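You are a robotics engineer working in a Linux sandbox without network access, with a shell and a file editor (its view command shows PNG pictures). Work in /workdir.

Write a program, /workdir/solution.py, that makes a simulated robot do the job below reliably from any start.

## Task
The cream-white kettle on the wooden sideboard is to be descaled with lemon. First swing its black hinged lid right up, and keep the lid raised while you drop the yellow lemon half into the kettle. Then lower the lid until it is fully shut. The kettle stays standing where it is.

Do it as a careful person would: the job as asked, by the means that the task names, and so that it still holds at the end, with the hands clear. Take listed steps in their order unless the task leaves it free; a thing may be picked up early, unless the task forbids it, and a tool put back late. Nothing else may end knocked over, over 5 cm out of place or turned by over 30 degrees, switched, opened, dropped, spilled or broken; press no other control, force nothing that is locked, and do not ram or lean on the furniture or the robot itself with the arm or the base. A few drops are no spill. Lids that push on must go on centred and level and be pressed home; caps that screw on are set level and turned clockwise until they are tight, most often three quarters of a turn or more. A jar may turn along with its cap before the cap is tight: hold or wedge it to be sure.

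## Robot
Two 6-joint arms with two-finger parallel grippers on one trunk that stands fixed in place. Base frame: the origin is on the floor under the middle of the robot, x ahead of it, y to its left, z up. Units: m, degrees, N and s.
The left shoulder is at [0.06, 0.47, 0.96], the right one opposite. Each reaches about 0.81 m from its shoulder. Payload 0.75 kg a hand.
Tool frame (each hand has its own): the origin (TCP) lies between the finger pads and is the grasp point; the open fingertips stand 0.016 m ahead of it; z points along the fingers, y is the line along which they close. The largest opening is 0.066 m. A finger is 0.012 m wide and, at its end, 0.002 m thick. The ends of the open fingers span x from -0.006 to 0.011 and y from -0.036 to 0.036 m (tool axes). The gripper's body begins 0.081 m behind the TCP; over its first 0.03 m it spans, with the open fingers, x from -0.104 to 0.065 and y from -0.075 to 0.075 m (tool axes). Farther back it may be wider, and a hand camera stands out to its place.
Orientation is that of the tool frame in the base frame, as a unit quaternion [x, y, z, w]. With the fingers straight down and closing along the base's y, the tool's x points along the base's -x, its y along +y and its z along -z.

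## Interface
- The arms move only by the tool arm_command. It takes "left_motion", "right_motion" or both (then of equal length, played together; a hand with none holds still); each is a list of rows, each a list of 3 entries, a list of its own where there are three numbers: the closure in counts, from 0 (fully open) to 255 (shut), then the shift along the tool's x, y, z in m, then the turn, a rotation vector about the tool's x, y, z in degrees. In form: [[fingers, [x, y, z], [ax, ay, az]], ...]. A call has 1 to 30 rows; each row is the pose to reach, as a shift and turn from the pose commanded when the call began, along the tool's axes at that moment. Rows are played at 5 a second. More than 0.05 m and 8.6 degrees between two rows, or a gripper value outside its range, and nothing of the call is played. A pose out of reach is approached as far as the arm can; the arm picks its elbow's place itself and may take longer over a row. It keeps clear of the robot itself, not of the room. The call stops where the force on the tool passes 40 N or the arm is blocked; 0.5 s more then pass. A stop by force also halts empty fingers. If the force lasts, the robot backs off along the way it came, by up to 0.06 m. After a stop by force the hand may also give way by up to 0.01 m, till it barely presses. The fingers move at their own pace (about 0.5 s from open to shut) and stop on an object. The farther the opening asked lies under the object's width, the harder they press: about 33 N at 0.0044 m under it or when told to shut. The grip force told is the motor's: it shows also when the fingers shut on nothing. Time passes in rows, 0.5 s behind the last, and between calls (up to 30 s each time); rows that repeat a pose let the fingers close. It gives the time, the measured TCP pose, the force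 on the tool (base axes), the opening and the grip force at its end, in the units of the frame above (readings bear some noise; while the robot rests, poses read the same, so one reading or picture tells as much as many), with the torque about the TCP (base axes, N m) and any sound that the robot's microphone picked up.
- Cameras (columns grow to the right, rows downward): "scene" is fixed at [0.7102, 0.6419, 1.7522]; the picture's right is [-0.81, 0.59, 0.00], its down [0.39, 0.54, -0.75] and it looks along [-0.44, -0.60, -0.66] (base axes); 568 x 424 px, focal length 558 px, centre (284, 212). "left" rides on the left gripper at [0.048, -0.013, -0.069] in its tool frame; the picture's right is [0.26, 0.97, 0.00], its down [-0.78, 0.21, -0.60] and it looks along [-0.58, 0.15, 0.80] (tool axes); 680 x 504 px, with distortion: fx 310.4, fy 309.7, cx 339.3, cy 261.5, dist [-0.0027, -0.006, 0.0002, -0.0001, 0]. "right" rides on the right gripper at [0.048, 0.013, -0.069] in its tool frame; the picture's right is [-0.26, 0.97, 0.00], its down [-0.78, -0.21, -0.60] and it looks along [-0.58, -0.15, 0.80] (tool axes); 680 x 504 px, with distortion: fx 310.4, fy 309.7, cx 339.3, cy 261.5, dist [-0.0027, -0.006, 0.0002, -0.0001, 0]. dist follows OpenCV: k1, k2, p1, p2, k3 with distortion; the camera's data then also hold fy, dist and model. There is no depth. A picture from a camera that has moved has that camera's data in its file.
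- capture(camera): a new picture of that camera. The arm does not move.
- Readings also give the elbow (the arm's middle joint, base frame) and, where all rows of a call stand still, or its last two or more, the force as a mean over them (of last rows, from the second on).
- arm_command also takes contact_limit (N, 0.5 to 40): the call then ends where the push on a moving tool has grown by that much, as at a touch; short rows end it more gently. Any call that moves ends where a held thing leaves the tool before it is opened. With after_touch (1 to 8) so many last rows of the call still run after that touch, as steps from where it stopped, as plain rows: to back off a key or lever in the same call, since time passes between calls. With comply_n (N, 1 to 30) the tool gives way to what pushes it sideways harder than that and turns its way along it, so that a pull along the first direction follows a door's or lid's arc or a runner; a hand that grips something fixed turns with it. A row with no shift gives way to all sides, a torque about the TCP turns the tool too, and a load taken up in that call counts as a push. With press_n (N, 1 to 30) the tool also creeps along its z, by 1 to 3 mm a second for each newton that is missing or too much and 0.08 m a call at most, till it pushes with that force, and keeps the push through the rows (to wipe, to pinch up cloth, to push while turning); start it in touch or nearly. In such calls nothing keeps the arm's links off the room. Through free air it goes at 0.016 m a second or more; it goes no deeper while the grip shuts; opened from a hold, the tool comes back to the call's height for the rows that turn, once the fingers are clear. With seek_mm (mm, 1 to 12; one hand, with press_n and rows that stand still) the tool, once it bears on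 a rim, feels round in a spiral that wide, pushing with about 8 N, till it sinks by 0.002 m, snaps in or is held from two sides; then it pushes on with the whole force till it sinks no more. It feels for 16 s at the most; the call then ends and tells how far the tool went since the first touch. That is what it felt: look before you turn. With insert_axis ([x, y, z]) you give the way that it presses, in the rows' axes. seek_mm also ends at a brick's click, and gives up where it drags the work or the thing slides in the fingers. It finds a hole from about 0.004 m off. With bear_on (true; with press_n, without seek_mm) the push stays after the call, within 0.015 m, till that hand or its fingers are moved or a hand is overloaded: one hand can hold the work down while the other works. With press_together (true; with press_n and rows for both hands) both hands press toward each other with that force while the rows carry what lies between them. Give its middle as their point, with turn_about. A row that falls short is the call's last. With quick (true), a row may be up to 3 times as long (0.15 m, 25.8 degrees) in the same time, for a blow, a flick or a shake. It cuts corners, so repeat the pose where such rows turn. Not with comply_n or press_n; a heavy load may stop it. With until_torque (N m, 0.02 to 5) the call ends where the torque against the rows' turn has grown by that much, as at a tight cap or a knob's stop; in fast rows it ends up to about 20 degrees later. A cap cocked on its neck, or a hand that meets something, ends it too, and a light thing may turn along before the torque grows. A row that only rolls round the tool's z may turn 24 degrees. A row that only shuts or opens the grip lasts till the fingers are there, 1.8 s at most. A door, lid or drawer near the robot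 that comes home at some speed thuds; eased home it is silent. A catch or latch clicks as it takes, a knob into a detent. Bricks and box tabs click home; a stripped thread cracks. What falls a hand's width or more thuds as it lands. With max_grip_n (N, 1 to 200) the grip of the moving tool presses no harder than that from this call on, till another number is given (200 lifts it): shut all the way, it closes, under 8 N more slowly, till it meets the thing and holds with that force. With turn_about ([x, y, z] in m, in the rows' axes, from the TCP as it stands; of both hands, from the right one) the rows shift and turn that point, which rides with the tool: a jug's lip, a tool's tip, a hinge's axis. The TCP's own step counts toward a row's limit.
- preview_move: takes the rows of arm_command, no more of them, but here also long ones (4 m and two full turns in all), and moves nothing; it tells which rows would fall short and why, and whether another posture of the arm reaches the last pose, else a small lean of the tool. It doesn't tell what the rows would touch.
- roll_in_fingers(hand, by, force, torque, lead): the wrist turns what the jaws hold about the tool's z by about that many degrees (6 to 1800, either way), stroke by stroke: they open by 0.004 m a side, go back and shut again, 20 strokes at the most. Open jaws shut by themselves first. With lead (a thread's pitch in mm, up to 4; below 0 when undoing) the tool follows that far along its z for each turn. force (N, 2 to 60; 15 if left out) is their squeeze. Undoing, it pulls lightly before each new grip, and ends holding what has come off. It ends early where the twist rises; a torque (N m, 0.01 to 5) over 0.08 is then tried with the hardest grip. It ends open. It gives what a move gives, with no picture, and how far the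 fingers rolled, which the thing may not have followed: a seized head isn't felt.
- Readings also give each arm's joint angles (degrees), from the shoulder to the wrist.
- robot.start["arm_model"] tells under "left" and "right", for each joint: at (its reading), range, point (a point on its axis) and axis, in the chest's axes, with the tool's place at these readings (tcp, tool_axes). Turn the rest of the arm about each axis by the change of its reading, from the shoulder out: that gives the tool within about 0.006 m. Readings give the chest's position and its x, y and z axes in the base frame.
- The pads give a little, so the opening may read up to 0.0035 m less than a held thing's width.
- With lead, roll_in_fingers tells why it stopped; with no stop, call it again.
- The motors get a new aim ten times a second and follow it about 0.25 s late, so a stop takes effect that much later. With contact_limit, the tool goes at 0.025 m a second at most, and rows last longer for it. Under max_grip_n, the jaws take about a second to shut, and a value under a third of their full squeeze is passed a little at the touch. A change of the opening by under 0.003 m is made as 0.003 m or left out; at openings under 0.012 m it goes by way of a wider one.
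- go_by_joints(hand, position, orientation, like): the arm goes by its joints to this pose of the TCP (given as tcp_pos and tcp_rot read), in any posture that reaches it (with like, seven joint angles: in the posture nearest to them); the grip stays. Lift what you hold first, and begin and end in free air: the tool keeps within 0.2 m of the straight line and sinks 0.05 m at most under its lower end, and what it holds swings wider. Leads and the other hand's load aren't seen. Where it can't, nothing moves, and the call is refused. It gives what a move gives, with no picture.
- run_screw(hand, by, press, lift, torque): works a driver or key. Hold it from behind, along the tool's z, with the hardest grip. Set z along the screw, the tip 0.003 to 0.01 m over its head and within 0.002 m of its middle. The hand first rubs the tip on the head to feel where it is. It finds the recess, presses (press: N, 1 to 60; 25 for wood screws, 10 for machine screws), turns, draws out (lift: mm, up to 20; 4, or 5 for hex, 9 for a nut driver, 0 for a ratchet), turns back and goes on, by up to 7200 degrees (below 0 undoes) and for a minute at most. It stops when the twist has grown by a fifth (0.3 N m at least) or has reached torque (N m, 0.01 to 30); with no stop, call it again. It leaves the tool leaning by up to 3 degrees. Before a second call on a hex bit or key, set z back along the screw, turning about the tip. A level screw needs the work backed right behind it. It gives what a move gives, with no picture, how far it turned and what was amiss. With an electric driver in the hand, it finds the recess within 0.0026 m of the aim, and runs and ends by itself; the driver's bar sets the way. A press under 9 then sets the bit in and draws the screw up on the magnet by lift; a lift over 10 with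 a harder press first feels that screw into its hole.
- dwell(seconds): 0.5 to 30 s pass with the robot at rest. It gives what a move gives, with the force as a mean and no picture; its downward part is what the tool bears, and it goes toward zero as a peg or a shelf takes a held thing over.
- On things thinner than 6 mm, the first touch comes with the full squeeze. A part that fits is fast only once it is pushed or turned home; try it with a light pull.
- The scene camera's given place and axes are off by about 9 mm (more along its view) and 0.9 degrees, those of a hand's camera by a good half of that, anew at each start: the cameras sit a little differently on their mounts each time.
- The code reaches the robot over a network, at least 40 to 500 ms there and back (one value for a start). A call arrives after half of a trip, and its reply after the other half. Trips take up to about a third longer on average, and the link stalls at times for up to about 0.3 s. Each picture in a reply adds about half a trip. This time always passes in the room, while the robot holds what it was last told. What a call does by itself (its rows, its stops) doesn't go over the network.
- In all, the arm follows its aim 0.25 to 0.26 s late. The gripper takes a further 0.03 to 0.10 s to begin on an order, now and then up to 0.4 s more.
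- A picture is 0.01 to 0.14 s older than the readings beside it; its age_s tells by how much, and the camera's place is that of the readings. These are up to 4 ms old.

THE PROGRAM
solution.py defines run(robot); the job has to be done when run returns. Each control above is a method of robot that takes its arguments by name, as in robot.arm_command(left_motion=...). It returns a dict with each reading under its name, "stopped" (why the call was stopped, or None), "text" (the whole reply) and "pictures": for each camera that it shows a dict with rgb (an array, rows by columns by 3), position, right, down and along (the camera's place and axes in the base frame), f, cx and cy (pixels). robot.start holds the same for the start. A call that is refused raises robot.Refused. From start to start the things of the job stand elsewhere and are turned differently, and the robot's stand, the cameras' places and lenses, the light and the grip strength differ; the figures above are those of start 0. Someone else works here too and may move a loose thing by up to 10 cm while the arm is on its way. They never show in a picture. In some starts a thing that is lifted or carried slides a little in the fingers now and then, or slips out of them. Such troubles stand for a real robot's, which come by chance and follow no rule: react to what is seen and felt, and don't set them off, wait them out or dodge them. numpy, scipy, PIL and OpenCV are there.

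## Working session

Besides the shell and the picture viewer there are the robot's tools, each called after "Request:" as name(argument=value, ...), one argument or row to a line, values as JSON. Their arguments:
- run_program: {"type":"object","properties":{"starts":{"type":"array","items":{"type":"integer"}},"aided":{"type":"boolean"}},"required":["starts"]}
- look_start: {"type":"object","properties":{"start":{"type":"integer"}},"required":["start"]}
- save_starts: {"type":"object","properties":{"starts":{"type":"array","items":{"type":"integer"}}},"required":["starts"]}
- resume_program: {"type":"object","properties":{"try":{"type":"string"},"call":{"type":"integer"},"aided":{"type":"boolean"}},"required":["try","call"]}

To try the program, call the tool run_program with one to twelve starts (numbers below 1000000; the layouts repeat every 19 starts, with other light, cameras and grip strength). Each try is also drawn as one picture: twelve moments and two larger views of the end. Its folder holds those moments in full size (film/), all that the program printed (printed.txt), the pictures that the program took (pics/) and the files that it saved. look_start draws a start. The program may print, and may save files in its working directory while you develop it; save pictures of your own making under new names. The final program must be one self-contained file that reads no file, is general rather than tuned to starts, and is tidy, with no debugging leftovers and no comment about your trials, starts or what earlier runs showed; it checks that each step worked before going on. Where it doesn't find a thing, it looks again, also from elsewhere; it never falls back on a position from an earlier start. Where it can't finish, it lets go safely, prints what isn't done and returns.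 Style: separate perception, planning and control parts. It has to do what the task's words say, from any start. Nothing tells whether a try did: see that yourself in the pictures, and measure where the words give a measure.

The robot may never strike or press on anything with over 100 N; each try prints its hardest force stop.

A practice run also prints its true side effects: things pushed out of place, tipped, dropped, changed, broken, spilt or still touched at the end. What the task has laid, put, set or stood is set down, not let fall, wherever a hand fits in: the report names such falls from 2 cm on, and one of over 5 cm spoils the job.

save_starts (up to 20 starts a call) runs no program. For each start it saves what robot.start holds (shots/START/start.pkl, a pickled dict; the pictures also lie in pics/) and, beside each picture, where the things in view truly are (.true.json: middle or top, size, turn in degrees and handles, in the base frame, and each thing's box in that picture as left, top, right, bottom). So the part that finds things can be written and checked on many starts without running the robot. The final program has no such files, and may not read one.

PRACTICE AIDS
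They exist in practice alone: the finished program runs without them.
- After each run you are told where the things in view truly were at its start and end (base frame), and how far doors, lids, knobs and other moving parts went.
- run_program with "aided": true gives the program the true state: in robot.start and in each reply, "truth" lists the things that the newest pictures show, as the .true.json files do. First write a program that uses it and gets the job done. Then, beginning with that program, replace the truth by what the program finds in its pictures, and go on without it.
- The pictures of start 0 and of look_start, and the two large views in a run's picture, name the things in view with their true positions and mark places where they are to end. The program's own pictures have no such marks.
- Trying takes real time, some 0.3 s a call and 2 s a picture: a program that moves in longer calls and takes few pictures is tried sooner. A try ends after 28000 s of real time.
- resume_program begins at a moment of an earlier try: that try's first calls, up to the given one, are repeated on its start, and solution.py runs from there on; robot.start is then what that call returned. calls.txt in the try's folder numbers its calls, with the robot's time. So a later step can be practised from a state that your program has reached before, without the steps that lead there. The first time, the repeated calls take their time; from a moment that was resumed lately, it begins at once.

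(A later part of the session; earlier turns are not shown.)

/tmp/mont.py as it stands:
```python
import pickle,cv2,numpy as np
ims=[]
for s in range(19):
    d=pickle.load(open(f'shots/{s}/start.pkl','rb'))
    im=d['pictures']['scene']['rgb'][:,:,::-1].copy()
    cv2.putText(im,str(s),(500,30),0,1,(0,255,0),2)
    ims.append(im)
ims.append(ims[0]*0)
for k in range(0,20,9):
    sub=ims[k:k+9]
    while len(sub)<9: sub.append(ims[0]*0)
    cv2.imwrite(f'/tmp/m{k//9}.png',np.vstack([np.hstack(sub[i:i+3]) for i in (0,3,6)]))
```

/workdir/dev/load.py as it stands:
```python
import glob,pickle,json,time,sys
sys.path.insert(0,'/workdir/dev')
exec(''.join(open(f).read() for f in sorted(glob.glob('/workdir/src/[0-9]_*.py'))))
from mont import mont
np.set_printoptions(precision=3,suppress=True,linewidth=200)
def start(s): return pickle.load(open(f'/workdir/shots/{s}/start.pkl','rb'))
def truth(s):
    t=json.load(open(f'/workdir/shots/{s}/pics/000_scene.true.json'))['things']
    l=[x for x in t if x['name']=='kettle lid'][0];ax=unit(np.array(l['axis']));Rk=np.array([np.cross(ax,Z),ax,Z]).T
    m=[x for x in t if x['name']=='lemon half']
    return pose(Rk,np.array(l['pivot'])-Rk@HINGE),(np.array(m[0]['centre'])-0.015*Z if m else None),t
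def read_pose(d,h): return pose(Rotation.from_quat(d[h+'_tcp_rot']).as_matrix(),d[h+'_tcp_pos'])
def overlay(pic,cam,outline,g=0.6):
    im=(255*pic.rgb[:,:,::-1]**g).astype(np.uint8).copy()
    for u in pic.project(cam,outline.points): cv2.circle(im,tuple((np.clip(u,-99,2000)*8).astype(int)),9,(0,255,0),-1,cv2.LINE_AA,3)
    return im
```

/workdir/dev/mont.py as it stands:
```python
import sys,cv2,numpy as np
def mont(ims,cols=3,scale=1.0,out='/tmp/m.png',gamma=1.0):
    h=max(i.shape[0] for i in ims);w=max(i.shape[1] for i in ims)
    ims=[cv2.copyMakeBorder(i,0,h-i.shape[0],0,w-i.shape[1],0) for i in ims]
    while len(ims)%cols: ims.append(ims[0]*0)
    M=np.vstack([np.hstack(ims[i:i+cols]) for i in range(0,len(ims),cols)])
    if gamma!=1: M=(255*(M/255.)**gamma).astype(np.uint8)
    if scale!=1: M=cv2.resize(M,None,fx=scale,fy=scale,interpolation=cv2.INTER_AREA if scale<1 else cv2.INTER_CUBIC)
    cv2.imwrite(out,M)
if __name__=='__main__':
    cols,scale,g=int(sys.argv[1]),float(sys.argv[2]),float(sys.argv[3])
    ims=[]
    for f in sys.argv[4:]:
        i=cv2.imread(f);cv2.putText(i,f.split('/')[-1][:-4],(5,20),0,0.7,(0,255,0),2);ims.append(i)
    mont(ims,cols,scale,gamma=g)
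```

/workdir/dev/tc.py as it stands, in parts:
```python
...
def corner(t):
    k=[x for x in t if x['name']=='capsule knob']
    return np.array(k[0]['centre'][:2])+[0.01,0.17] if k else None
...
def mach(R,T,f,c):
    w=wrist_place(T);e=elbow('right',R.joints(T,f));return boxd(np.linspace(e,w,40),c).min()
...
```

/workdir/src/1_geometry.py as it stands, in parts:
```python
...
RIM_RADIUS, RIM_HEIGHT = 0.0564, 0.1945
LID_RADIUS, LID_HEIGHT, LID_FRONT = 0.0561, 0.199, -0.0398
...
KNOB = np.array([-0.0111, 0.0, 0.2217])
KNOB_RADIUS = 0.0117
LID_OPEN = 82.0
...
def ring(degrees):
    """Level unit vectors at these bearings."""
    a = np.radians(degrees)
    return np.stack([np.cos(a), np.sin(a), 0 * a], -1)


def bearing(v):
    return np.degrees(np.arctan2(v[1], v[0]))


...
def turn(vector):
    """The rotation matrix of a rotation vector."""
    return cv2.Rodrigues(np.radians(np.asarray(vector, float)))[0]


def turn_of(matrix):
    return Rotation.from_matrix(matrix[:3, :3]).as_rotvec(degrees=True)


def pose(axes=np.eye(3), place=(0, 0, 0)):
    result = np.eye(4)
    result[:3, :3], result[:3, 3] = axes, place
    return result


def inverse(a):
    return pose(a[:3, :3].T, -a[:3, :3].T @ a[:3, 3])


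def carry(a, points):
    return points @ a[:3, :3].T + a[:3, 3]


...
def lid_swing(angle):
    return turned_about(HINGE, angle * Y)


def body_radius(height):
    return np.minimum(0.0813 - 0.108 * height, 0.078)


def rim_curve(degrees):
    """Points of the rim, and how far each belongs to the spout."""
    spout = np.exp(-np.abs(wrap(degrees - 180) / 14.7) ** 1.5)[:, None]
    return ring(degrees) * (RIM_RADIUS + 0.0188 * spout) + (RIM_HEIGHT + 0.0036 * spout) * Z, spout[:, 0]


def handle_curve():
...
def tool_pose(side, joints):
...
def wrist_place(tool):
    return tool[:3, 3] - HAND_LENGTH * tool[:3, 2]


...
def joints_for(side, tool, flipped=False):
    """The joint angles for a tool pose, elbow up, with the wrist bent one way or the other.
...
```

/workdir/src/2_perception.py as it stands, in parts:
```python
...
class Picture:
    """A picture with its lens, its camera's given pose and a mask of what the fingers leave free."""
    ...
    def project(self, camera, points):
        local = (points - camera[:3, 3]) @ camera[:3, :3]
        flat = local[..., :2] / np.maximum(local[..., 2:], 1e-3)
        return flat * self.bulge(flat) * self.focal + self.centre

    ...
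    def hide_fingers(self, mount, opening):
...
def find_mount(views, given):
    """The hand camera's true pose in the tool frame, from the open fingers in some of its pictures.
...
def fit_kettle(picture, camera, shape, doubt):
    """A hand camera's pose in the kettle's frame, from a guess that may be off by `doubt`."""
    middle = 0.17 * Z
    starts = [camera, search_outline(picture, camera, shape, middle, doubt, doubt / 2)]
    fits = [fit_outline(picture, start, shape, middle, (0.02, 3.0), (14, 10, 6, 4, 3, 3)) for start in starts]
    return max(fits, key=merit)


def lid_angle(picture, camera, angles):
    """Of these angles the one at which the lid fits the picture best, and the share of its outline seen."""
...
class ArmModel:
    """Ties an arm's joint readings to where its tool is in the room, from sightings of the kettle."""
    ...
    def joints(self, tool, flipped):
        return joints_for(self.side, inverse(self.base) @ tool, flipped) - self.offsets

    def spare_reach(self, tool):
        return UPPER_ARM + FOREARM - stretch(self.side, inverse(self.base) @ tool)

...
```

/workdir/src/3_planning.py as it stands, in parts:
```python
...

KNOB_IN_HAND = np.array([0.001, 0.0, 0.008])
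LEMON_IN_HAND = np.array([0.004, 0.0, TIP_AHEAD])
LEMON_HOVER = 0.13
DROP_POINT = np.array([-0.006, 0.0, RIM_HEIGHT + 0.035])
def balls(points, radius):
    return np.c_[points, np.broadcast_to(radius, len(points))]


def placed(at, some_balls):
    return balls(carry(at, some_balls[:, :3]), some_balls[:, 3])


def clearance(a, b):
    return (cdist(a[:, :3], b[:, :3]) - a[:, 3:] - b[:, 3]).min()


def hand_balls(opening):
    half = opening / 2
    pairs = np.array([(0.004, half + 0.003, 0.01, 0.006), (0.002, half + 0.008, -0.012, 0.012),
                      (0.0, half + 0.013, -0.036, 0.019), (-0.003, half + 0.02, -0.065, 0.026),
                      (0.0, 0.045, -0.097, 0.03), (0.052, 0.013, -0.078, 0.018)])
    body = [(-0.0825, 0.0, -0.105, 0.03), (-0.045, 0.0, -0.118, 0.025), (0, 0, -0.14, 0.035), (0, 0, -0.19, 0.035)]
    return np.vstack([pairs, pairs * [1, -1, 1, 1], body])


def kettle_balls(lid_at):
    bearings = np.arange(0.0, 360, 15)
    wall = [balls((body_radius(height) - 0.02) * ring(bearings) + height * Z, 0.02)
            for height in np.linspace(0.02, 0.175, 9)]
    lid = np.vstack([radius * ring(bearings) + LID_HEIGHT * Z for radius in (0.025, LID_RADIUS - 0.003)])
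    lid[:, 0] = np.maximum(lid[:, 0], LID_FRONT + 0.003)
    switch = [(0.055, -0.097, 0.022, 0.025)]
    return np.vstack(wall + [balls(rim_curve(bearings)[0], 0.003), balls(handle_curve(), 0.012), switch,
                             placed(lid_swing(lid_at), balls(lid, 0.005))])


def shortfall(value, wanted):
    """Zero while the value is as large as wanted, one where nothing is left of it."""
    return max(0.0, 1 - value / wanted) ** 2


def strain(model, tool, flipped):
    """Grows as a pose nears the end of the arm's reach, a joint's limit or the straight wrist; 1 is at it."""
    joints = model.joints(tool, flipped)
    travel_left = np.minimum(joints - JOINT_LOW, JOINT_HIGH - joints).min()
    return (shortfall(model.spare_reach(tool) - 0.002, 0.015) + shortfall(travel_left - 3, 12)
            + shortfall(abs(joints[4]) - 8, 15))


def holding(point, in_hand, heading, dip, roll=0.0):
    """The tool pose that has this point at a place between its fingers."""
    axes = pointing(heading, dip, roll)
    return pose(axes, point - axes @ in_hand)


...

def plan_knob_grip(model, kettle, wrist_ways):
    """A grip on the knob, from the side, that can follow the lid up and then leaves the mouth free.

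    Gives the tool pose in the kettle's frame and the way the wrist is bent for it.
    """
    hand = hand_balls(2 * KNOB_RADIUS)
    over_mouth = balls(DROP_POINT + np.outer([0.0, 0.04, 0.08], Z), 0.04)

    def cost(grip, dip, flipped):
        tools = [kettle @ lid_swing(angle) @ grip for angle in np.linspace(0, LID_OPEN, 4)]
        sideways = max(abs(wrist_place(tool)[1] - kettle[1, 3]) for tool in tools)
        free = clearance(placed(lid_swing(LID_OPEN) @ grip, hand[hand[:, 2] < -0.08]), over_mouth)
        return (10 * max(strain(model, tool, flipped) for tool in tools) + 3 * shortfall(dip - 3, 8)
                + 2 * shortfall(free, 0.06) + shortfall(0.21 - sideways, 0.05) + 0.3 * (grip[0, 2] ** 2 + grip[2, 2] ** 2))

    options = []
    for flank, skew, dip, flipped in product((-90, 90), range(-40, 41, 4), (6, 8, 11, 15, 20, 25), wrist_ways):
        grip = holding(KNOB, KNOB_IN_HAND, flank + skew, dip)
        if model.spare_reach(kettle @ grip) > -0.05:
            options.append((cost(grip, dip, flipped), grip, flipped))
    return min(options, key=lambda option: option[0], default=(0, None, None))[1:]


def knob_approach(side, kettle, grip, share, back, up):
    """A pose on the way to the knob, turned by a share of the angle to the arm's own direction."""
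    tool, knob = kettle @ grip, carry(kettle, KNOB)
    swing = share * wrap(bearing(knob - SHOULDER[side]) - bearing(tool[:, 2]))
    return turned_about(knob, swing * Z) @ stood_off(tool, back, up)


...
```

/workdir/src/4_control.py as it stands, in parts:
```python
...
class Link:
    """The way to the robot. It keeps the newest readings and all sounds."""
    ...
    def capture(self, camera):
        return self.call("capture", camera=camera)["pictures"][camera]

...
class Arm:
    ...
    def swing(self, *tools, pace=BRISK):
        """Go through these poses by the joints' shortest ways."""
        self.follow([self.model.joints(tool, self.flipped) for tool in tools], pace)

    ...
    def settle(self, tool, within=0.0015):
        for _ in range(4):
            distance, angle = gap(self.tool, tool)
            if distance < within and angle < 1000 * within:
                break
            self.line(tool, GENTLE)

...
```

View /tmp/m.png

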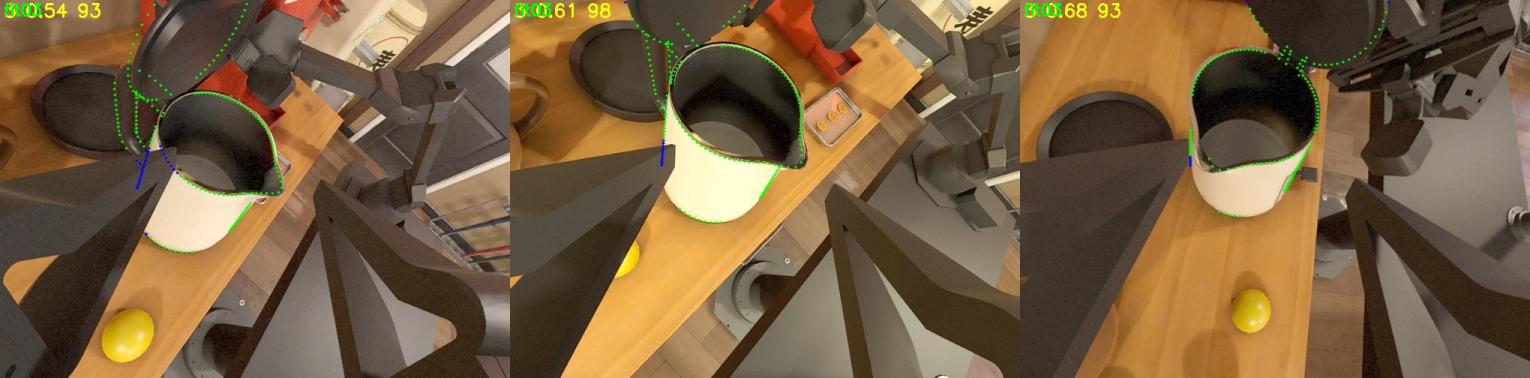

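```bash
cd /workdir/dev; cat > tl.py <<'E'
from load import *
for s,true in ((1,78.9),(7,78.7),(17,75.4)):
    log=pickle.load(open(f'/workdir/runs/009_start{s}/log.pkl','rb'))
    r=[r for n,kw,r in log if n=='capture'][-1];m=[r for n,kw,r in log if n=='arm_command'][-1];T=read_pose(m,'left');K,L,_=truth(s)
    print(s,(T[:3,3]-K[:3,3]).round(3),bearing(T[:,2]).round(),np.degrees(np.arcsin(-T[2,2])).round(),m['left_joint angles'])
    d=r['pictures']['left'];p=Picture(d);given=inverse(T)@p.pose;mount=find_mount([log[0][2]['pictures']['left'],d],given);p.hide_fingers(mount,0.066)
    for shape in (open_outline,body_outline):
        f=fit_kettle(p,inverse(K)@T@mount,shape,0.04)
        print(shape.__name__,round(f.support,2),f.count,f.camera[:3,3].round(4),true,lid_angle(p,f.camera,np.arange(45.,89)),[round(lid_angle(p,f.camera,[a])[1],2) for a in range(64,89,2)])
E
python3 tl.py
```

```text
1 [-0.057  0.097  0.29 ] -66.0 26.0 [48.0, -0.2, 0.0, 86.9, 29.6, 34.2, 156.3]
open_outline 0.53 92 [-0.044  0.148  0.378] 78.9 (np.float64(46.0), np.float64(0.14980483206738215)) [np.float64(0.1), np.float64(0.09), np.float64(0.02), np.float64(0.05), np.float64(0.05), np.float64(0.03), np.float64(0.01), np.float64(0.04), np.float64(0.06), np.float64(0.03), np.float64(0.0), np.float64(0.0), np.float64(0.0)]
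body_outline 0.65 91 [-0.044  0.148  0.378] 78.9 (np.float64(46.0), np.float64(0.14679049812403538)) [np.float64(0.1), np.float64(0.09), np.float64(0.02), np.float64(0.05), np.float64(0.05), np.float64(0.03), np.float64(0.01), np.float64(0.04), np.float64(0.05), np.float64(0.03), np.float64(0.0), np.float64(0.0), np.float64(0.0)]
7 [-0.075  0.098  0.29 ] -59.0 31.0 [38.2, -17.8, 0.0, 102.0, 26.9, 42.2, 158.2]
open_outline 0.61 98 [-0.079  0.121  0.364] 78.7 (np.float64(81.0), np.float64(0.2968453719049437)) [np.float64(0.06), np.float64(0.05), np.float64(0.05), np.float64(0.1), np.float64(0.12), np.float64(0.18), np.float64(0.2), np.float64(0.17), np.float64(0.29), np.float64(0.24), np.float64(0.16), np.float64(0.09), np.float64(0.1)]
body_outline 0.68 101 [-0.076  0.123  0.364] 78.7 (np.float64(71.0), np.float64(0.11423618343464928)) [np.float64(0.1), np.float64(0.1), np.float64(0.1), np.float64(0.11), np.float64(0.1), np.float64(0.07), np.float64(0.09), np.float64(0.01), np.float64(0.0), np.float64(0.0), np.float64(0.0), np.float64(0.0), np.float64(0.01)]
17 [-0.005  0.105  0.295] -92.0 40.0 [22.6, 27.0, 0.0, 38.6, 45.5, 91.2, 122.1]
open_outline 0.69 94 [-0.134 -0.036  0.381] 75.4 (np.float64(82.0), np.float64(0.29410713088467333)) [np.float64(0.11), np.float64(0.23), np.float64(0.15), np.float64(0.09), np.float64(0.08), np.float64(0.04), np.float64(0.1), np.float64(0.18), np.float64(0.26), np.float64(0.29), np.float64(0.22), np.float64(0.14), np.float64(0.08)]
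body_outline 0.74 87 [-0.132 -0.04   0.381] 75.4 (np.float64(75.0), np.float64(0.49705674315258)) [np.float64(0.15), np.float64(0.17), np.float64(0.13), np.float64(0.17), np.float64(0.29), np.float64(0.45), np.float64(0.36), np.float64(0.13), np.float64(0.05), np.float64(0.02), np.float64(0.01), np.float64(0.02), np.float64(0.01)]
```

```bash
cd /workdir/dev; cat > tk.py <<'E'
from load import *
def jac(side,q):
    T=tool_pose(side,q);J=[]
    for k in range(6):
        U=tool_pose(side,q+1e-3*np.eye(6)[k]);J.append(np.r_[(U-T)[:3,3]/np.radians(1e-3),turn_of(U[:3,:3]@T[:3,:3].T)/1e-3])
    return np.array(J).T
if __name__=='__main__':
  for run in ('009_start1','009_start3','009_start7','009_start17'):
    log=pickle.load(open(f'/workdir/runs/{run}/log.pkl','rb'))
    q=np.array(log[0][2]['right_joint angles'])[MOVING_JOINTS];C=tool_pose('right',q);prev=None
    for i,(n,kw,r) in enumerate(log):
        if n=='go_by_joints': C=pose(Rotation.from_quat(kw['orientation']).as_matrix(),kw['position'])
        if n=='arm_command' and 'right_motion' in kw:
            g,p,t=kw['right_motion'][-1];C=C@pose(turn(t),p);q=np.array(r['right_joint angles'])[MOVING_JOINTS]
            e=joints_for('right',C,q[4]<0)-q;tau=jac('right',q).T@np.r_[r['right_force'],r['right_ft_torque']]
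            if i>4: print(run[4:],i,e.round(1),tau.round(2))
E
python3 tk.py
```

```text
start1 5 [-0.  -1.4 -0.6  0.7  0.2  0.1] [ 0.24  3.09  3.07 -1.56  0.15 -0.03]
start1 6 [-0.  -1.3 -0.7  0.9  0.5  0.2] [-0.2   3.42  3.05 -1.68 -0.04 -0.07]
start1 7 [-0.2  0.3  0.1  0.5 -0.   0. ] [-0.01 -1.74 -1.59  0.89  0.04  0.05]
start1 8 [-0.2  0.1  0.4  0.3 -0.3  0.2] [ 0.24 -1.73 -2.02  1.04 -0.15  0.04]
start1 10 [ 0.2  0.  -0.3  1.   0.2 -0.1] [ 3.33 -0.8   3.18 -1.72  3.63 -0.05]
start1 12 [ 0.1  0.1 -0.3  0.8  0.4  0. ] [ 4.53 -1.72  2.38 -1.35  4.44 -0.02]
start1 14 [ 0.  -0.3  0.1  0.7  0.2 -0.4] [ 5.02 -1.97  1.99 -1.12  4.9   0.02]
start1 15 [ 0.  -0.2  0.1  0.7  0.2 -0.3] [-0.2  -1.5  -0.64  0.25  0.15 -0.01]
start1 16 [-0.3 -0.3 -0.   1.5 -0.2 -1. ] [ 2.26 -0.29  0.75 -0.8   2.26  0.35]
start1 17 [-0.4 -0.4  0.4  1.1 -0.4 -1.1] [ 4.93 -3.39 -0.33 -0.79  5.19  0.29]
start1 18 [-0.7 -0.2  1.4  1.7  0.  -0.2] [ 1.29 -1.69 -0.9  -0.41  0.58 -0.01]
start1 19 [-0.9 -1.9  1.7  1.5  0.1  0.1] [-0.77  3.13  0.75 -0.49 -2.52 -0.13]
start1 20 [-0.9 -1.6  1.2  1.3  0.3  0. ] [-4.28  4.32  0.48 -0.06 -5.32  0.  ]
start3 5 [-0.5 -2.2 -0.5  1.3 -0.3 -0.4] [-0.79  4.27  3.86  0.97  0.71 -0.05]
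start3 6 [-0.2 -2.  -0.9  1.   0.2  0.1] [-0.4   4.46  3.27  0.77  0.22 -0.13]
start3 7 [-0.3 -0.1 -0.1  1.  -0.3 -0.9] [ 1.19 -2.91 -3.08 -0.62 -0.77  0.14]
start3 8 [-0.4 -0.5  0.9  0.3 -0.8  0.1] [ 1.25 -2.55 -2.49 -0.7  -0.57 -0.07]
start3 10 [-0.2 -0.3 -0.5  0.4  0.2 -0.1] [-3.73 -0.25  3.84  0.94  4.    0.13]
start3 12 [ 0.2 -0.3 -0.5  0.1  0.3  0.5] [-4.78 -0.02  3.6   0.83  4.86  0.04]
start3 13 [ 0.1 -0.9  0.3  0.4 -0.2  0.1] [-5.31  0.04  3.62  0.89  5.03  0.09]
start3 15 [ 0.2 -0.6  0.2  0.1  0.3  0.8] [-4.16 -0.87  1.89  0.4   3.54  0.04]
start3 16 [ 0.2 -2.7  1.2  0.2 -0.1  0.8] [ 4.39  0.74 -2.94 -0.52 -5.36  0.02]
start3 17 [ 0.1 -2.9  0.9  0.4 -0.4  0.6] [ 3.04  2.54 -0.68  0.12 -2.97 -0.01]
start3 18 [-0.1 -2.7 -0.2  0.1  0.1  0.7] [ 0.38  4.58  2.73  1.18  0.01 -0.02]
start3 19 [-0.2 -0.5  0.1  0.3 -0.1  0.6] [-4.28 -0.28  3.02  0.82  4.65  0.01]
start3 20 [-0.2 -0.5 -0.   0.5 -0.   0.3] [-0.96 -1.45  0.32 -0.19  1.83 -0.01]
start3 21 [-0.2 -3.4  1.8 -0.9 -0.9  3. ] [-2.08 -0.    1.75  0.56  2.03 -0.04]
start7 5 [-0.1 -0.3  0.   0.7  0.  -0.4] [ 1.2  -1.5   0.42 -0.13 -0.95 -0.01]
start7 6 [ 0.2 -2.5 -0.6  0.7  0.4 -0.3] [-0.96  4.11  3.41 -1.1   0.   -0.12]
start7 7 [-0.  -2.5 -0.4  0.6  0.  -0.5] [-0.96  5.06  3.61 -0.89  0.27  0.04]
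start7 8 [-0.1 -0.2  0.4  0.4 -0.1 -0.4] [-0.01 -2.59 -2.85  0.94  0.52  0.09]
start7 9 [-0.2 -0.3  0.1  0.1 -0.2 -0. ] [ 0.54 -2.3  -1.72  0.63 -0.19  0.1 ]
start7 11 [ 0.1 -0.5 -0.4  0.5 -0.3 -0.1] [ 3.57 -0.7   3.54 -1.21 -3.45  0.07]
start7 13 [-0.  -0.3 -1.1  0.3 -0.2  0.4] [ 4.41 -1.54  2.75 -1.14 -4.11  0.02]
start7 15 [-0.2 -0.2 -1.3  0.2 -0.4  0.4] [ 5.33 -2.25  2.27 -1.08 -4.62 -0.01]
start7 16 [-0.2 -0.2 -1.1  0.2 -0.3  0.4] [ 5.18 -1.99  2.47 -1.13 -4.63  0.01]
start7 17 [-0.2 -0.3 -1.   0.3 -0.3  0.2] [ 5.22 -4.22  0.62 -0.11 -4.08  0.04]
start7 18 [-0.4 -0.1 -1.4  0.6 -0.1  0.4] [ 6.3  -2.63  1.8  -1.12 -5.82 -0.02]
start7 19 [-0.3 -0.2 -1.1  0.6  0.1  0.1] [ 5.62 -2.57  0.92 -0.96 -6.02  0.  ]
start7 20 [-0.3 -0.2 -1.2  0.3  0.4  0.6] [ 6.96 -4.32 -0.56 -0.8  -6.45 -0.03]
start7 21 [-0.3 -0.1 -1.3  0.3  0.3  1. ] [ 1.76 -2.14 -0.97  0.02 -1.61  0.01]
start17 5 [-0.1 -2.4 -0.3  0.2 -0.2  0.6] [-0.79  4.64  3.42  0.72  0.45 -0.12]
start17 6 [-0.1 -2.3 -0.2  0.1 -0.2  0.6] [-0.1   4.9   3.44  0.86  0.26 -0.06]
start17 7 [-0.4 -0.1  0.2  0.3 -0.5 -0.2] [ 0.99 -2.04 -1.13 -0.3   0.03 -0.06]
start17 8 [-0.4 -0.   0.1  0.5 -0.5 -0.5] [ 0.82 -2.5  -2.51 -0.42 -0.55  0.14]
start17 10 [-0.3 -0.4 -0.1  0.3 -0.2  0. ] [-3.   -0.35  3.53  0.58  3.68 -0.01]
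start17 12 [-0.  -0.3 -0.4  0.2  0.1  0.3] [-4.59 -0.77  3.08  0.64  4.46  0.04]
start17 14 [ 0.1 -0.1 -0.3  0.2  0.4  0.4] [-3.05 -1.76  0.46 -0.03  2.02  0.05]
start17 15 [ 0.1 -0.4  0.2  0.   0.1  0.4] [-2.79 -1.06  1.34  0.05  2.61 -0.06]
start17 16 [-0.  -2.9  0.3  0.1 -0.3  0.2] [ 4.98  2.2  -2.29 -0.16 -4.95  0.07]
start17 17 [-0.  -3.1  0.3  0.2 -0.2  0.1] [ 2.4   4.06  0.85  0.74 -2.13  0.05]
start17 18 [-0.  -3.1  0.3 -0.  -0.2  0.7] [ 2.47  5.01  1.16  0.86 -2.48 -0.01]
start17 19 [-0.1 -3.   0.3 -0.  -0.2  0.5] [ 3.27  3.29 -0.32  0.06 -3.36 -0.2 ]
start17 20 [-0.4 -3.9  0.4 -0.6 -0.3 -1. ] [ 6.05  6.67 -0.98  0.25 -5.32  0.46]
start17 21 [-0.4 -3.3  0.2 -0.8  0.6 -0.4] [ 4.99  7.15 -0.22 -0.18 -5.03  0.37]
start17 22 [-0.3 -3.   0.1 -0.2  0.5 -0.7] [ 2.87  7.35  1.73  0.25 -3.73  0.3 ]
start17 23 [-0.1 -0.4  0.1  0.3  0.4  0.2] [ 0.26 -2.29 -0.77 -0.42  0.58  0.11]
```

```bash
cd /workdir && python3 - <<'E'
import re
p='src/3_planning.py';s=open(p).read()
s=s.replace('''KNOB_IN_HAND = np.array([0.001, 0.0, 0.008])
''','')
old=s[s.index('def hand_balls'):s.index('def kettle_balls')]
new='''def hand_balls(opening):
    """Both fingers, the gripper's body, the camera above it and the empty camera housing below it."""
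    half = opening / 2
    pairs = np.array([(0.004, half + 0.003, 0.01, 0.006), (0.002, half + 0.008, -0.012, 0.012),
                      (0.0, half + 0.013, -0.036, 0.019), (-0.003, half + 0.02, -0.065, 0.026),
                      (0.0, 0.045, -0.097, 0.03), (0.052, 0.013, -0.078, 0.018),
                      (-0.096, 0.01, -0.11, 0.016), (-0.077, 0.01, -0.118, 0.016)])
    body = [(-0.045, 0.0, -0.118, 0.025), (0, 0, -0.14, 0.035), (0, 0, -0.19, 0.035)]
    return np.vstack([pairs, pairs * [1, -1, 1, 1], body])


'''
s=s.replace(old,new)
old=s[s.index('def plan_knob_grip'):s.index('def knob_approach')]
new='''def knob_in_hand(dip):
    """Where the knob sits between the pads: as deep as the fingers' lower edges allow over the lid."""
    return np.array([np.interp(dip, (6, 12), (0.001, 0.0025)), 0.0, np.interp(dip, (6, 12), (0.008, -0.002))])


def plan_knob_grip(model, kettle, wrist_ways):
    """A grip on the knob, from the side, that can follow the lid up and then leaves the mouth free.

    The wrist is kept near the kettle, away from what stands beside it. Gives the tool pose in the
    frame of the kettle with its lid shut, and the way the wrist is bent for it.
    """
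    hand = hand_balls(2 * KNOB_RADIUS)
    palm, body = hand[hand[:, 2] < -0.08], kettle_balls()
    over_mouth = balls(DROP_POINT + np.outer([0.0, 0.04, 0.08], Z), 0.04)
    swings = [lid_swing(angle) for angle in np.linspace(0, LID_OPEN, 5)]

    def cost(grip, dip, flipped):
        tools = [kettle @ swing @ grip for swing in swings]
        sideways = max(abs(wrist_place(tool)[1] - kettle[1, 3]) for tool in tools)
        room = min(clearance(placed(swing @ grip, palm), body) for swing in swings)
        free = clearance(placed(swings[-1] @ grip, palm), over_mouth)
        return (10 * max(strain(model, tool, flipped) for tool in tools) + 3 * shortfall(dip - 3, 8)
                + 10 * shortfall(room, 0.02) + 2 * shortfall(free, 0.06) + 4 * shortfall(0.21 - sideways, 0.1)
                + 0.3 * (grip[0, 2] ** 2 + grip[2, 2] ** 2))

    options = []
    for flank, skew, dip, flipped in product((-90, 90), range(-48, 49, 3), (6, 8, 10, 12, 15, 20), wrist_ways):
        grip = holding(KNOB, knob_in_hand(dip), flank + skew, dip)
        if model.spare_reach(kettle @ grip) > -0.05:
            options.append((cost(grip, dip, flipped), grip, flipped))
    return min(options, key=lambda option: option[0], default=(0, None, None))[1:]


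'''
s=s.replace(old,new)
old=s[s.index('def kettle_balls'):s.index('def shortfall')]
new='''def kettle_balls():
    """The body with its rim, handle and switch."""
    bearings = np.arange(0.0, 360, 15)
    wall = [balls((body_radius(height) - 0.02) * ring(bearings) + height * Z, 0.02)
            for height in np.linspace(0.02, 0.175, 9)]
    switch = [(0.055, -0.097, 0.022, 0.025)]
    return np.vstack(wall + [balls(rim_curve(bearings)[0], 0.003), balls(handle_curve(), 0.012), switch])


def lid_balls(angle):
    lid = np.vstack([radius * ring(np.arange(0.0, 360, 15)) + LID_HEIGHT * Z for radius in (0.025, LID_RADIUS - 0.003)])
    lid[:, 0] = np.maximum(lid[:, 0], LID_FRONT + 0.003)
    return placed(lid_swing(angle), balls(lid, 0.005))


'''
s=s.replace(old,new)
open(p,'w').write(s)
E
cd dev; cat > tc2.py <<'E'
from tc import *
R=ArmModel('right');hand=hand_balls(.023);palm=hand[hand[:,2]<-0.08]
for s in range(19):
    K,L,t=truth(s);c=corner(t);t0=time.time();g,f=plan_knob_grip(R,K,(False,True));t0=time.time()-t0;A=np.linspace(0,82,9);T=[K@lid_swing(a)@g for a in A];J=np.array([R.joints(x,f) for x in T])
    ap=[knob_approach('right',K,g,*(np.array([.5,.09,.09])*k+np.array([.25,0,.045])*(1-k))) for k in np.linspace(0,1,6)]+[knob_approach('right',K,g,k*.25,0,k*.045) for k in np.linspace(0,1,6)]
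    print(s,round(bearing(K[:,0])),'hd',round(bearing(g[:,2])),round(np.degrees(np.arcsin(-g[2,2]))),f,'mach',round(1000*min(mach(R,x,f,c) for x in T)),round(1000*min(mach(R,x,f,c) for x in ap)),'spare',round(1000*min(R.spare_reach(x) for x in T)),round(1000*min(R.spare_reach(x) for x in ap)),
      'body',round(1000*min(clearance(placed(lid_swing(a)@g,palm),kettle_balls()) for a in A)),'q4',J[[0,-1],3].round(),'q5',J[:,4].min().round(),J[:,4].max().round(),'q6',J[[0,-1],5].round(),round(t0,1))
E
python3 tc2.py
```

```text
0 0 hd 105 6 True mach 65 92 spare 0 46 body 30 q4 [-95. -79.] q5 -78.0 -70.0 q6 [-92.  -3.] 0.3
1 0 hd 120 15 False mach 40 62 spare 22 48 body 19 q4 [ 75. 117.] q5 88.0 96.0 q6 [ 89. 156.] 0.3
2 -87 hd 81 12 False mach 372 425 spare 79 79 body 30 q4 [-80. -85.] q5 35.0 67.0 q6 [-87.  -5.] 0.3
3 -104 hd 111 12 False mach 375 365 spare 22 22 body 27 q4 [ -75. -114.] q5 61.0 76.0 q6 [-100.   10.] 0.2
4 0 hd 120 12 False mach 58 76 spare 23 42 body 19 q4 [ 78. 118.] q5 84.0 93.0 q6 [ 89. 155.] 0.3
5 -93 hd 90 12 False mach 363 377 spare 34 34 body 29 q4 [-77. -95.] q5 57.0 74.0 q6 [-95.   5.] 0.3
6 -92 hd 90 12 False mach 320 343 spare 34 34 body 29 q4 [-77. -97.] q5 52.0 70.0 q6 [-96.   5.] 0.2
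7 0 hd 105 6 True mach 118 150 spare 5 45 body 30 q4 [-95. -79.] q5 -69.0 -62.0 q6 [-91.  -7.] 0.2
8 0 hd 120 20 False mach 126 165 spare 28 55 body 18 q4 [ 70. 116.] q5 80.0 88.0 q6 [ 93. 151.] 0.3
9 0 hd 108 6 True mach 118 145 spare 6 37 body 30 q4 [-96. -75.] q5 -72.0 -63.0 q6 [-90. -11.] 0.2
10 0 hd 105 6 True mach 120 151 spare 4 44 body 30 q4 [-95. -79.] q5 -68.0 -62.0 q6 [-91.  -6.] 0.3
11 -81 hd 78 10 False mach 456 503 spare 25 25 body 32 q4 [-78. -72.] q5 36.0 69.0 q6 [-97. -19.] 0.2
12 -96 hd 108 12 False mach 387 379 spare 24 24 body 27 q4 [ -75. -112.] q5 61.0 73.0 q6 [-100.   10.] 0.2
13 -93 hd 90 12 False mach 341 358 spare 20 20 body 29 q4 [-76. -95.] q5 56.0 74.0 q6 [-99.   3.] 0.2
14 0 hd 120 12 False mach 130 155 spare 21 35 body 19 q4 [ 77. 121.] q5 72.0 80.0 q6 [ 94. 148.] 0.2
15 0 hd 120 15 False mach 117 141 spare 22 43 body 19 q4 [ 75. 118.] q5 80.0 87.0 q6 [ 92. 152.] 0.3
16 -1 hd 114 10 True mach 98 123 spare 17 42 body 27 q4 [-100.  -67.] q5 -83.0 -75.0 q6 [-90. -20.] 0.3
17 -109 hd 114 12 False mach 400 389 spare 19 19 body 26 q4 [ -73. -118.] q5 56.0 75.0 q6 [-103.   11.] 0.2
18 -89 hd 87 12 False mach 426 438 spare 50 50 body 29 q4 [-78. -93.] q5 53.0 74.0 q6 [-91.   3.] 0.2
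```

```bash
cd /workdir/dev; cat > tc3.py <<'E'
from tc import *
R=ArmModel('right');K,L,t=truth(1);c=corner(t)
n=np.array([np.sin(np.radians(25)),0,np.cos(np.radians(25))]);u=np.array([-n[2],0,n[0]]);c0=np.array([-0.0825,0,-0.1046])
a=np.radians(np.arange(0,360,10));sq=np.stack([np.sign(np.cos(a))*0.011+0.01*np.cos(a),np.sign(np.sin(a))*0.011+0.01*np.sin(a)],1)
box=np.vstack([c0+sq[:,:1]*u+sq[:,1:]*Y-d*n for d in (0,0.012,0.023)])
def body(P):
    r=np.hypot(P[:,0],P[:,1]);w=np.hypot(np.maximum(r-body_radius(np.minimum(P[:,2],RIM_HEIGHT)),0),np.maximum(P[:,2]-RIM_HEIGHT-.002,0))
    return w.min()
A=np.linspace(0,82,15)
for h in (120,124,128,132,136,140):
  out=[]
  for dip,zk in ((6,.008),(9,.008),(9,.003),(12,.008),(12,-.002),(16,-.002),(20,-.008)):
    g=holding(KNOB,np.array([.002,0,zk]),h,dip);T=[K@lid_swing(a)@g for a in A]
    out.append('%d/%d: m%d b%d s%d'%(dip,zk*1000,1000*min(mach(R,x,False,c) for x in T),1000*min(body(carry(lid_swing(a)@g,box)) for a in A),1000*min(R.spare_reach(x) for x in T)))
  print(h,' | '.join(out))
E
python3 tc3.py; cd ..; python3 - <<'E'
import cv2
a=cv2.imread('runs/009_start1/film/11_54s.png');print(a.shape)
b=[cv2.resize(cv2.imread(f'runs/009_start1/film/{n}.png')[-230:,-300:],None,fx=2.5,fy=2.5,interpolation=cv2.INTER_CUBIC) for n in ('07_32s','11_54s')]
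import numpy as np
cv2.imwrite('/tmp/m.png',(255*(np.hstack(b)/255.)**0.55).astype('uint8'))
E
```

```text
120 6/8: m38 b26 s48 | 9/8: m35 b31 s40 | 9/3: m39 b27 s40 | 12/8: m33 b36 s31 | 12/-2: m41 b27 s31 | 16/-2: m39 b33 s18 | 20/-8: m42 b34 s6
124 6/8: m41 b21 s38 | 9/8: m39 b26 s30 | 9/3: m43 b21 s31 | 12/8: m37 b30 s22 | 12/-2: m45 b22 s23 | 16/-2: m43 b28 s12 | 20/-8: m46 b29 s1
128 6/8: m44 b15 s26 | 9/8: m42 b19 s20 | 9/3: m47 b16 s21 | 12/8: m41 b24 s13 | 12/-2: m49 b16 s14 | 16/-2: m47 b22 s4 | 20/-8: m50 b22 s-5
132 6/8: m48 b9 s14 | 9/8: m46 b13 s9 | 9/3: m50 b9 s10 | 12/8: m45 b17 s2 | 12/-2: m53 b10 s4 | 16/-2: m51 b15 s-4 | 20/-8: m54 b16 s-12
136 6/8: m52 b2 s2 | 9/8: m51 b6 s-2 | 9/3: m55 b2 s-1 | 12/8: m50 b9 s-8 | 12/-2: m57 b3 s-5 | 16/-2: m56 b8 s-13 | 20/-8: m59 b10 s-20
140 6/8: m57 b0 s-10 | 9/8: m55 b0 s-14 | 9/3: m59 b0 s-12 | 12/8: m54 b2 s-19 | 12/-2: m62 b0 s-15 | 16/-2: m60 b1 s-23 | 20/-8: m63 b3 s-29
(400, 640, 3)
```

View /tmp/m.png

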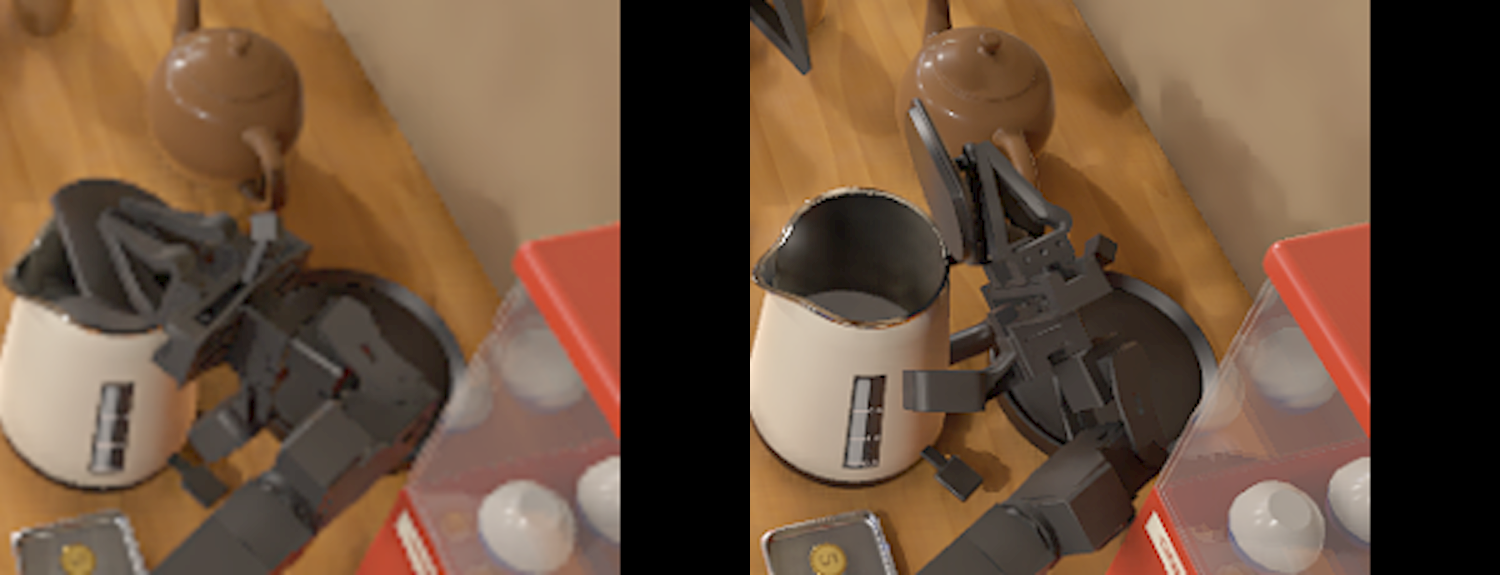

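```bash
cd /workdir && python3 - <<'E'
p='src/3_planning.py';s=open(p).read()
s=s.replace("(-0.096, 0.01, -0.11, 0.016), (-0.077, 0.01, -0.118, 0.016)])","(-0.095, 0.009, -0.111, 0.014), (-0.078, 0.009, -0.12, 0.014)])")
s=s.replace("The wrist is kept near the kettle, away from what stands beside it. Gives","The wrist is kept toward the middle, away from what stands to the sides. Gives")
s=s.replace("sideways = max(abs(wrist_place(tool)[1] - kettle[1, 3]) for tool in tools)","sideways = max(abs(wrist_place(tool)[1]) for tool in tools)")
s=s.replace("10 * shortfall(room, 0.02) + 2 * shortfall(free, 0.06) + 4 * shortfall(0.21 - sideways, 0.1)","5 * shortfall(room, 0.015) + 2 * shortfall(free, 0.06) + 5 * shortfall(0.22 - sideways, 0.04)")
s=s.replace("range(-48, 49, 3)","range(-44, 45, 2)")
open(p,'w').write(s)
E
cd dev; python3 tc2.py;  python3 - <<'E'
from load import *
hand=hand_balls(.023);palm=hand[hand[:,2]<-0.08];g=holding(KNOB,knob_in_hand(12),130,12)
for b in palm: print(b,[round(1000*clearance(placed(lid_swing(a)@g,b[None]),kettle_balls())) for a in np.linspace(0,82,5)])
E
```

```text
0 0 hd 108 6 True mach 67 90 spare 0 36 body 30 q4 [-96. -76.] q5 -81.0 -70.0 q6 [-90.  -5.] 0.3
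1 0 hd 124 15 False mach 44 62 spare 16 35 body 12 q4 [ 75. 120.] q5 89.0 99.0 q6 [ 90. 154.] 0.4
2 -87 hd 78 10 False mach 378 430 spare 74 74 body 32 q4 [-82. -78.] q5 39.0 71.0 q6 [-86. -11.] 0.4
3 -104 hd 110 12 False mach 376 366 spare 19 19 body 27 q4 [ -75. -113.] q5 62.0 76.0 q6 [-101.    9.] 0.2
4 0 hd 124 12 False mach 61 73 spare 15 29 body 12 q4 [ 78. 122.] q5 85.0 97.0 q6 [ 91. 153.] 0.4
5 -93 hd 90 12 False mach 363 377 spare 34 34 body 29 q4 [-77. -95.] q5 57.0 74.0 q6 [-95.   5.] 0.3
6 -92 hd 90 12 False mach 320 343 spare 34 34 body 29 q4 [-77. -97.] q5 52.0 70.0 q6 [-96.   5.] 0.3
7 0 hd 106 6 True mach 119 148 spare 5 42 body 30 q4 [-95. -78.] q5 -70.0 -62.0 q6 [-91.  -8.] 0.4
8 0 hd 90 12 True mach 123 209 spare 54 140 body 29 q4 [-91. -91.] q5 -66.0 -43.0 q6 [-100.   -8.] 0.3
9 0 hd 106 6 True mach 117 147 spare 6 43 body 30 q4 [-95. -77.] q5 -70.0 -62.0 q6 [-91.  -9.] 0.4
10 0 hd 104 6 True mach 119 152 spare 4 47 body 30 q4 [-95. -81.] q5 -67.0 -61.0 q6 [-92.  -5.] 0.4
11 -81 hd 90 12 False mach 450 490 spare 55 55 body 29 q4 [ -78. -105.] q5 32.0 53.0 q6 [-95.  11.] 0.3
12 -96 hd 106 12 False mach 388 381 spare 18 18 body 28 q4 [ -75. -110.] q5 63.0 73.0 q6 [-101.    9.] 0.2
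13 -93 hd 90 12 False mach 341 358 spare 20 20 body 29 q4 [-76. -95.] q5 56.0 74.0 q6 [-99.   3.] 0.3
14 0 hd 90 12 True mach 121 209 spare 25 106 body 29 q4 [-94. -95.] q5 -62.0 -39.0 q6 [-94.  -1.] 0.3
15 0 hd 90 12 True mach 109 187 spare 33 125 body 29 q4 [-93. -93.] q5 -68.0 -45.0 q6 [-98.  -4.] 0.3
16 -1 hd 114 10 True mach 98 123 spare 17 42 body 27 q4 [-100.  -67.] q5 -83.0 -75.0 q6 [-90. -20.] 0.3
17 -109 hd 114 12 False mach 400 389 spare 19 19 body 26 q4 [ -73. -118.] q5 56.0 75.0 q6 [-103.   11.] 0.2
18 -89 hd 90 12 False mach 425 436 spare 59 59 body 29 q4 [-79. -98.] q5 53.0 70.0 q6 [-90.   7.] 0.3
[ 0.     0.045 -0.097  0.03 ] [25, 24, 15, 7, 2]
[-0.095  0.009 -0.111  0.014] [41, 29, 22, 17, 17]
[-0.078  0.009 -0.12   0.014] [48, 40, 32, 28, 25]
[ 0.    -0.045 -0.097  0.03 ] [31, 44, 54, 63, 67]
[-0.095 -0.009 -0.111  0.014] [42, 34, 29, 29, 30]
[-0.078 -0.009 -0.12   0.014] [49, 43, 40, 37, 37]
[-0.045  0.    -0.118  0.025] [33, 33, 32, 30, 29]
[ 0.     0.    -0.14   0.035] [52, 56, 59, 60, 57]
[ 0.     0.    -0.19   0.035] [99, 102, 102, 97, 91]
```

```bash
cd /workdir; cat src/[1-4]_*.py > solution.py; cat >> solution.py <<'E'
def note(*a): pass
import pickle
def run(robot):
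    link=Link(robot);arm=Arm(link,'left');p=Picture(robot.start['pictures']['scene']);C=p.pose;out=[]
    z=-C[:3,0];x=-C[:3,2];A=np.array([x,np.cross(z,x),z]).T;place=C[:3,3]+0.46*C[:3,2]+0.09*z
    arm.closure=166
    for roll in (0,90,180):
        T=pose(A@turn(-roll*Z),place);arm.swing(T);arm.settle(T,0.003)
        out.append((link.capture('scene'),arm.joints,arm.width));print(arm.joints,arm.width)
    pickle.dump(out,open('hand.pkl','wb'))
E
```

```text
(no output)
```

Request:
run_program(
  starts=[0],
)

```text
start 0: the program ran to its end; ended at 21 s after 11 calls; force stops 0; side effects: none; picture: runs/011_start0/film.png
truly, at the start (base frame, m): kettle lid middle [0.483, -0.011, 1.099], turned to -0.0 degrees (shut 0.0, open 82.0); lemon half middle [0.433, 0.156, 0.915], turned -135.0 degrees; kettle middle [0.511, -0.012, 0.998], turned 0.0 degrees; tea cup middle [0.45, 0.488, 0.944], turned 0.0 degrees; tea cup middle [0.45, 0.368, 0.944], turned 5.0 degrees; capsule knob middle [0.56, -0.46, 1.02], turned to -0.0 degrees (shut 0.0, open 360.0); toy capsule middle [0.613, -0.451, 1.182], turned -1.0 degrees; toy capsule middle [0.612, -0.39, 1.182], turned 0.0 degrees; beer ticket key middle [0.486, -0.755, 1.17], slid to -0.0 (shut 0.0, open 0.004); toy capsule middle [0.612, -0.327, 1.182], turned 7.0 degrees; tea cup middle [0.56, 0.418, 0.944], turned 0.0 degrees; edamame ticket key middle [0.486, -0.755, 1.27], slid to -0.0 (shut 0.0, open 0.004); token tray middle [0.43, -0.22, 0.906], turned 0.0 degrees; green tea bottle cap middle [0.69, 0.52, 1.111], turned -90.0 degrees; green tea bottle middle [0.69, 0.52, 1.009], turned -90.0 degrees; candle drawer middle [0.493, 0.435, 0.757], slid to 0.0 (shut 0.0, open 0.32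)
truly, at the end (base frame, m): kettle lid middle [0.483, -0.011, 1.099], turned to -0.0 degrees (shut 0.0, open 82.0); lemon half middle [0.433, 0.156, 0.915], turned -135.0 degrees; kettle middle [0.511, -0.012, 0.998], turned 0.0 degrees; capsule knob middle [0.56, -0.46, 1.02], turned to -0.0 degrees (shut 0.0, open 360.0); toy capsule middle [0.613, -0.451, 1.182], turned -1.0 degrees; toy capsule middle [0.612, -0.39, 1.182], turned 0.0 degrees; beer ticket key middle [0.486, -0.755, 1.17], slid to -0.0 (shut 0.0, open 0.004); toy capsule middle [0.612, -0.327, 1.182], turned 7.0 degrees; edamame ticket key middle [0.486, -0.755, 1.27], slid to -0.0 (shut 0.0, open 0.004); token tray middle [0.43, -0.22, 0.906], turned 0.0 degrees; green tea bottle cap middle [0.69, 0.52, 1.111], turned -90.0 degrees; teapot lid middle [0.67, 0.215, 1.029], turned -90.0 degrees
truly, parts that move: kettle lid turns from 0 (shut) to 82 (open) degrees: -0 at the start, -0 to -0 on the way, -0 at the end; capsule knob turns from 0 (shut) to 360 (open) degrees: -0 at the start, -0 to -0 on the way, -0 at the end; beer ticket key slides from 0 (shut) to 4 (open) mm: -0 at the start, -0 to -0 on the way, -0 at the end; edamame ticket key slides from 0 (shut) to 4 (open) mm: -0 at the start, -0 to -0 on the way, -0 at the end; candle drawer slides from 0 (shut) to 320 (open) mm: 0 at the start, 0 to 0 on the way, 0 at the end
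[   6.3   20.8   20.2   37.5   55.2 -155.3] 0.0227
[  6.3  21.2  19.6  36.9  55.7 -64.1] 0.0227
[ 6.5 20.2 21.7 37.5 54.3 24.2] 0.0227
```

```bash
cd /workdir/dev; cat > th.py <<'E'
from load import *
out=pickle.load(open('/workdir/runs/011_start0/hand.pkl','rb'));ims=[]
for d,q,w in out:
    p=Picture(d);T=tool_pose('left',q);im=cv2.resize((255*p.rgb[:,:,::-1]**0.5).astype(np.uint8),None,fx=2,fy=2,interpolation=cv2.INTER_CUBIC)
    for b in placed(T,hand_balls(w)):
        u=p.project(p.pose,b[:3]);r=b[3]*p.focal[0]/((b[:3]-p.pose[:3,3])@p.pose[:3,2]);cv2.circle(im,tuple((2*u+.5).astype(int)),int(2*r),(0,255,0),1,cv2.LINE_AA)
    ims.append(im[130:720,200:1136])
cv2.imwrite('/tmp/m.png',np.vstack([np.hstack(ims[:2]),np.hstack([ims[2],ims[2]*0])]))
E
python3 th.py
```

```text
(no output)
```

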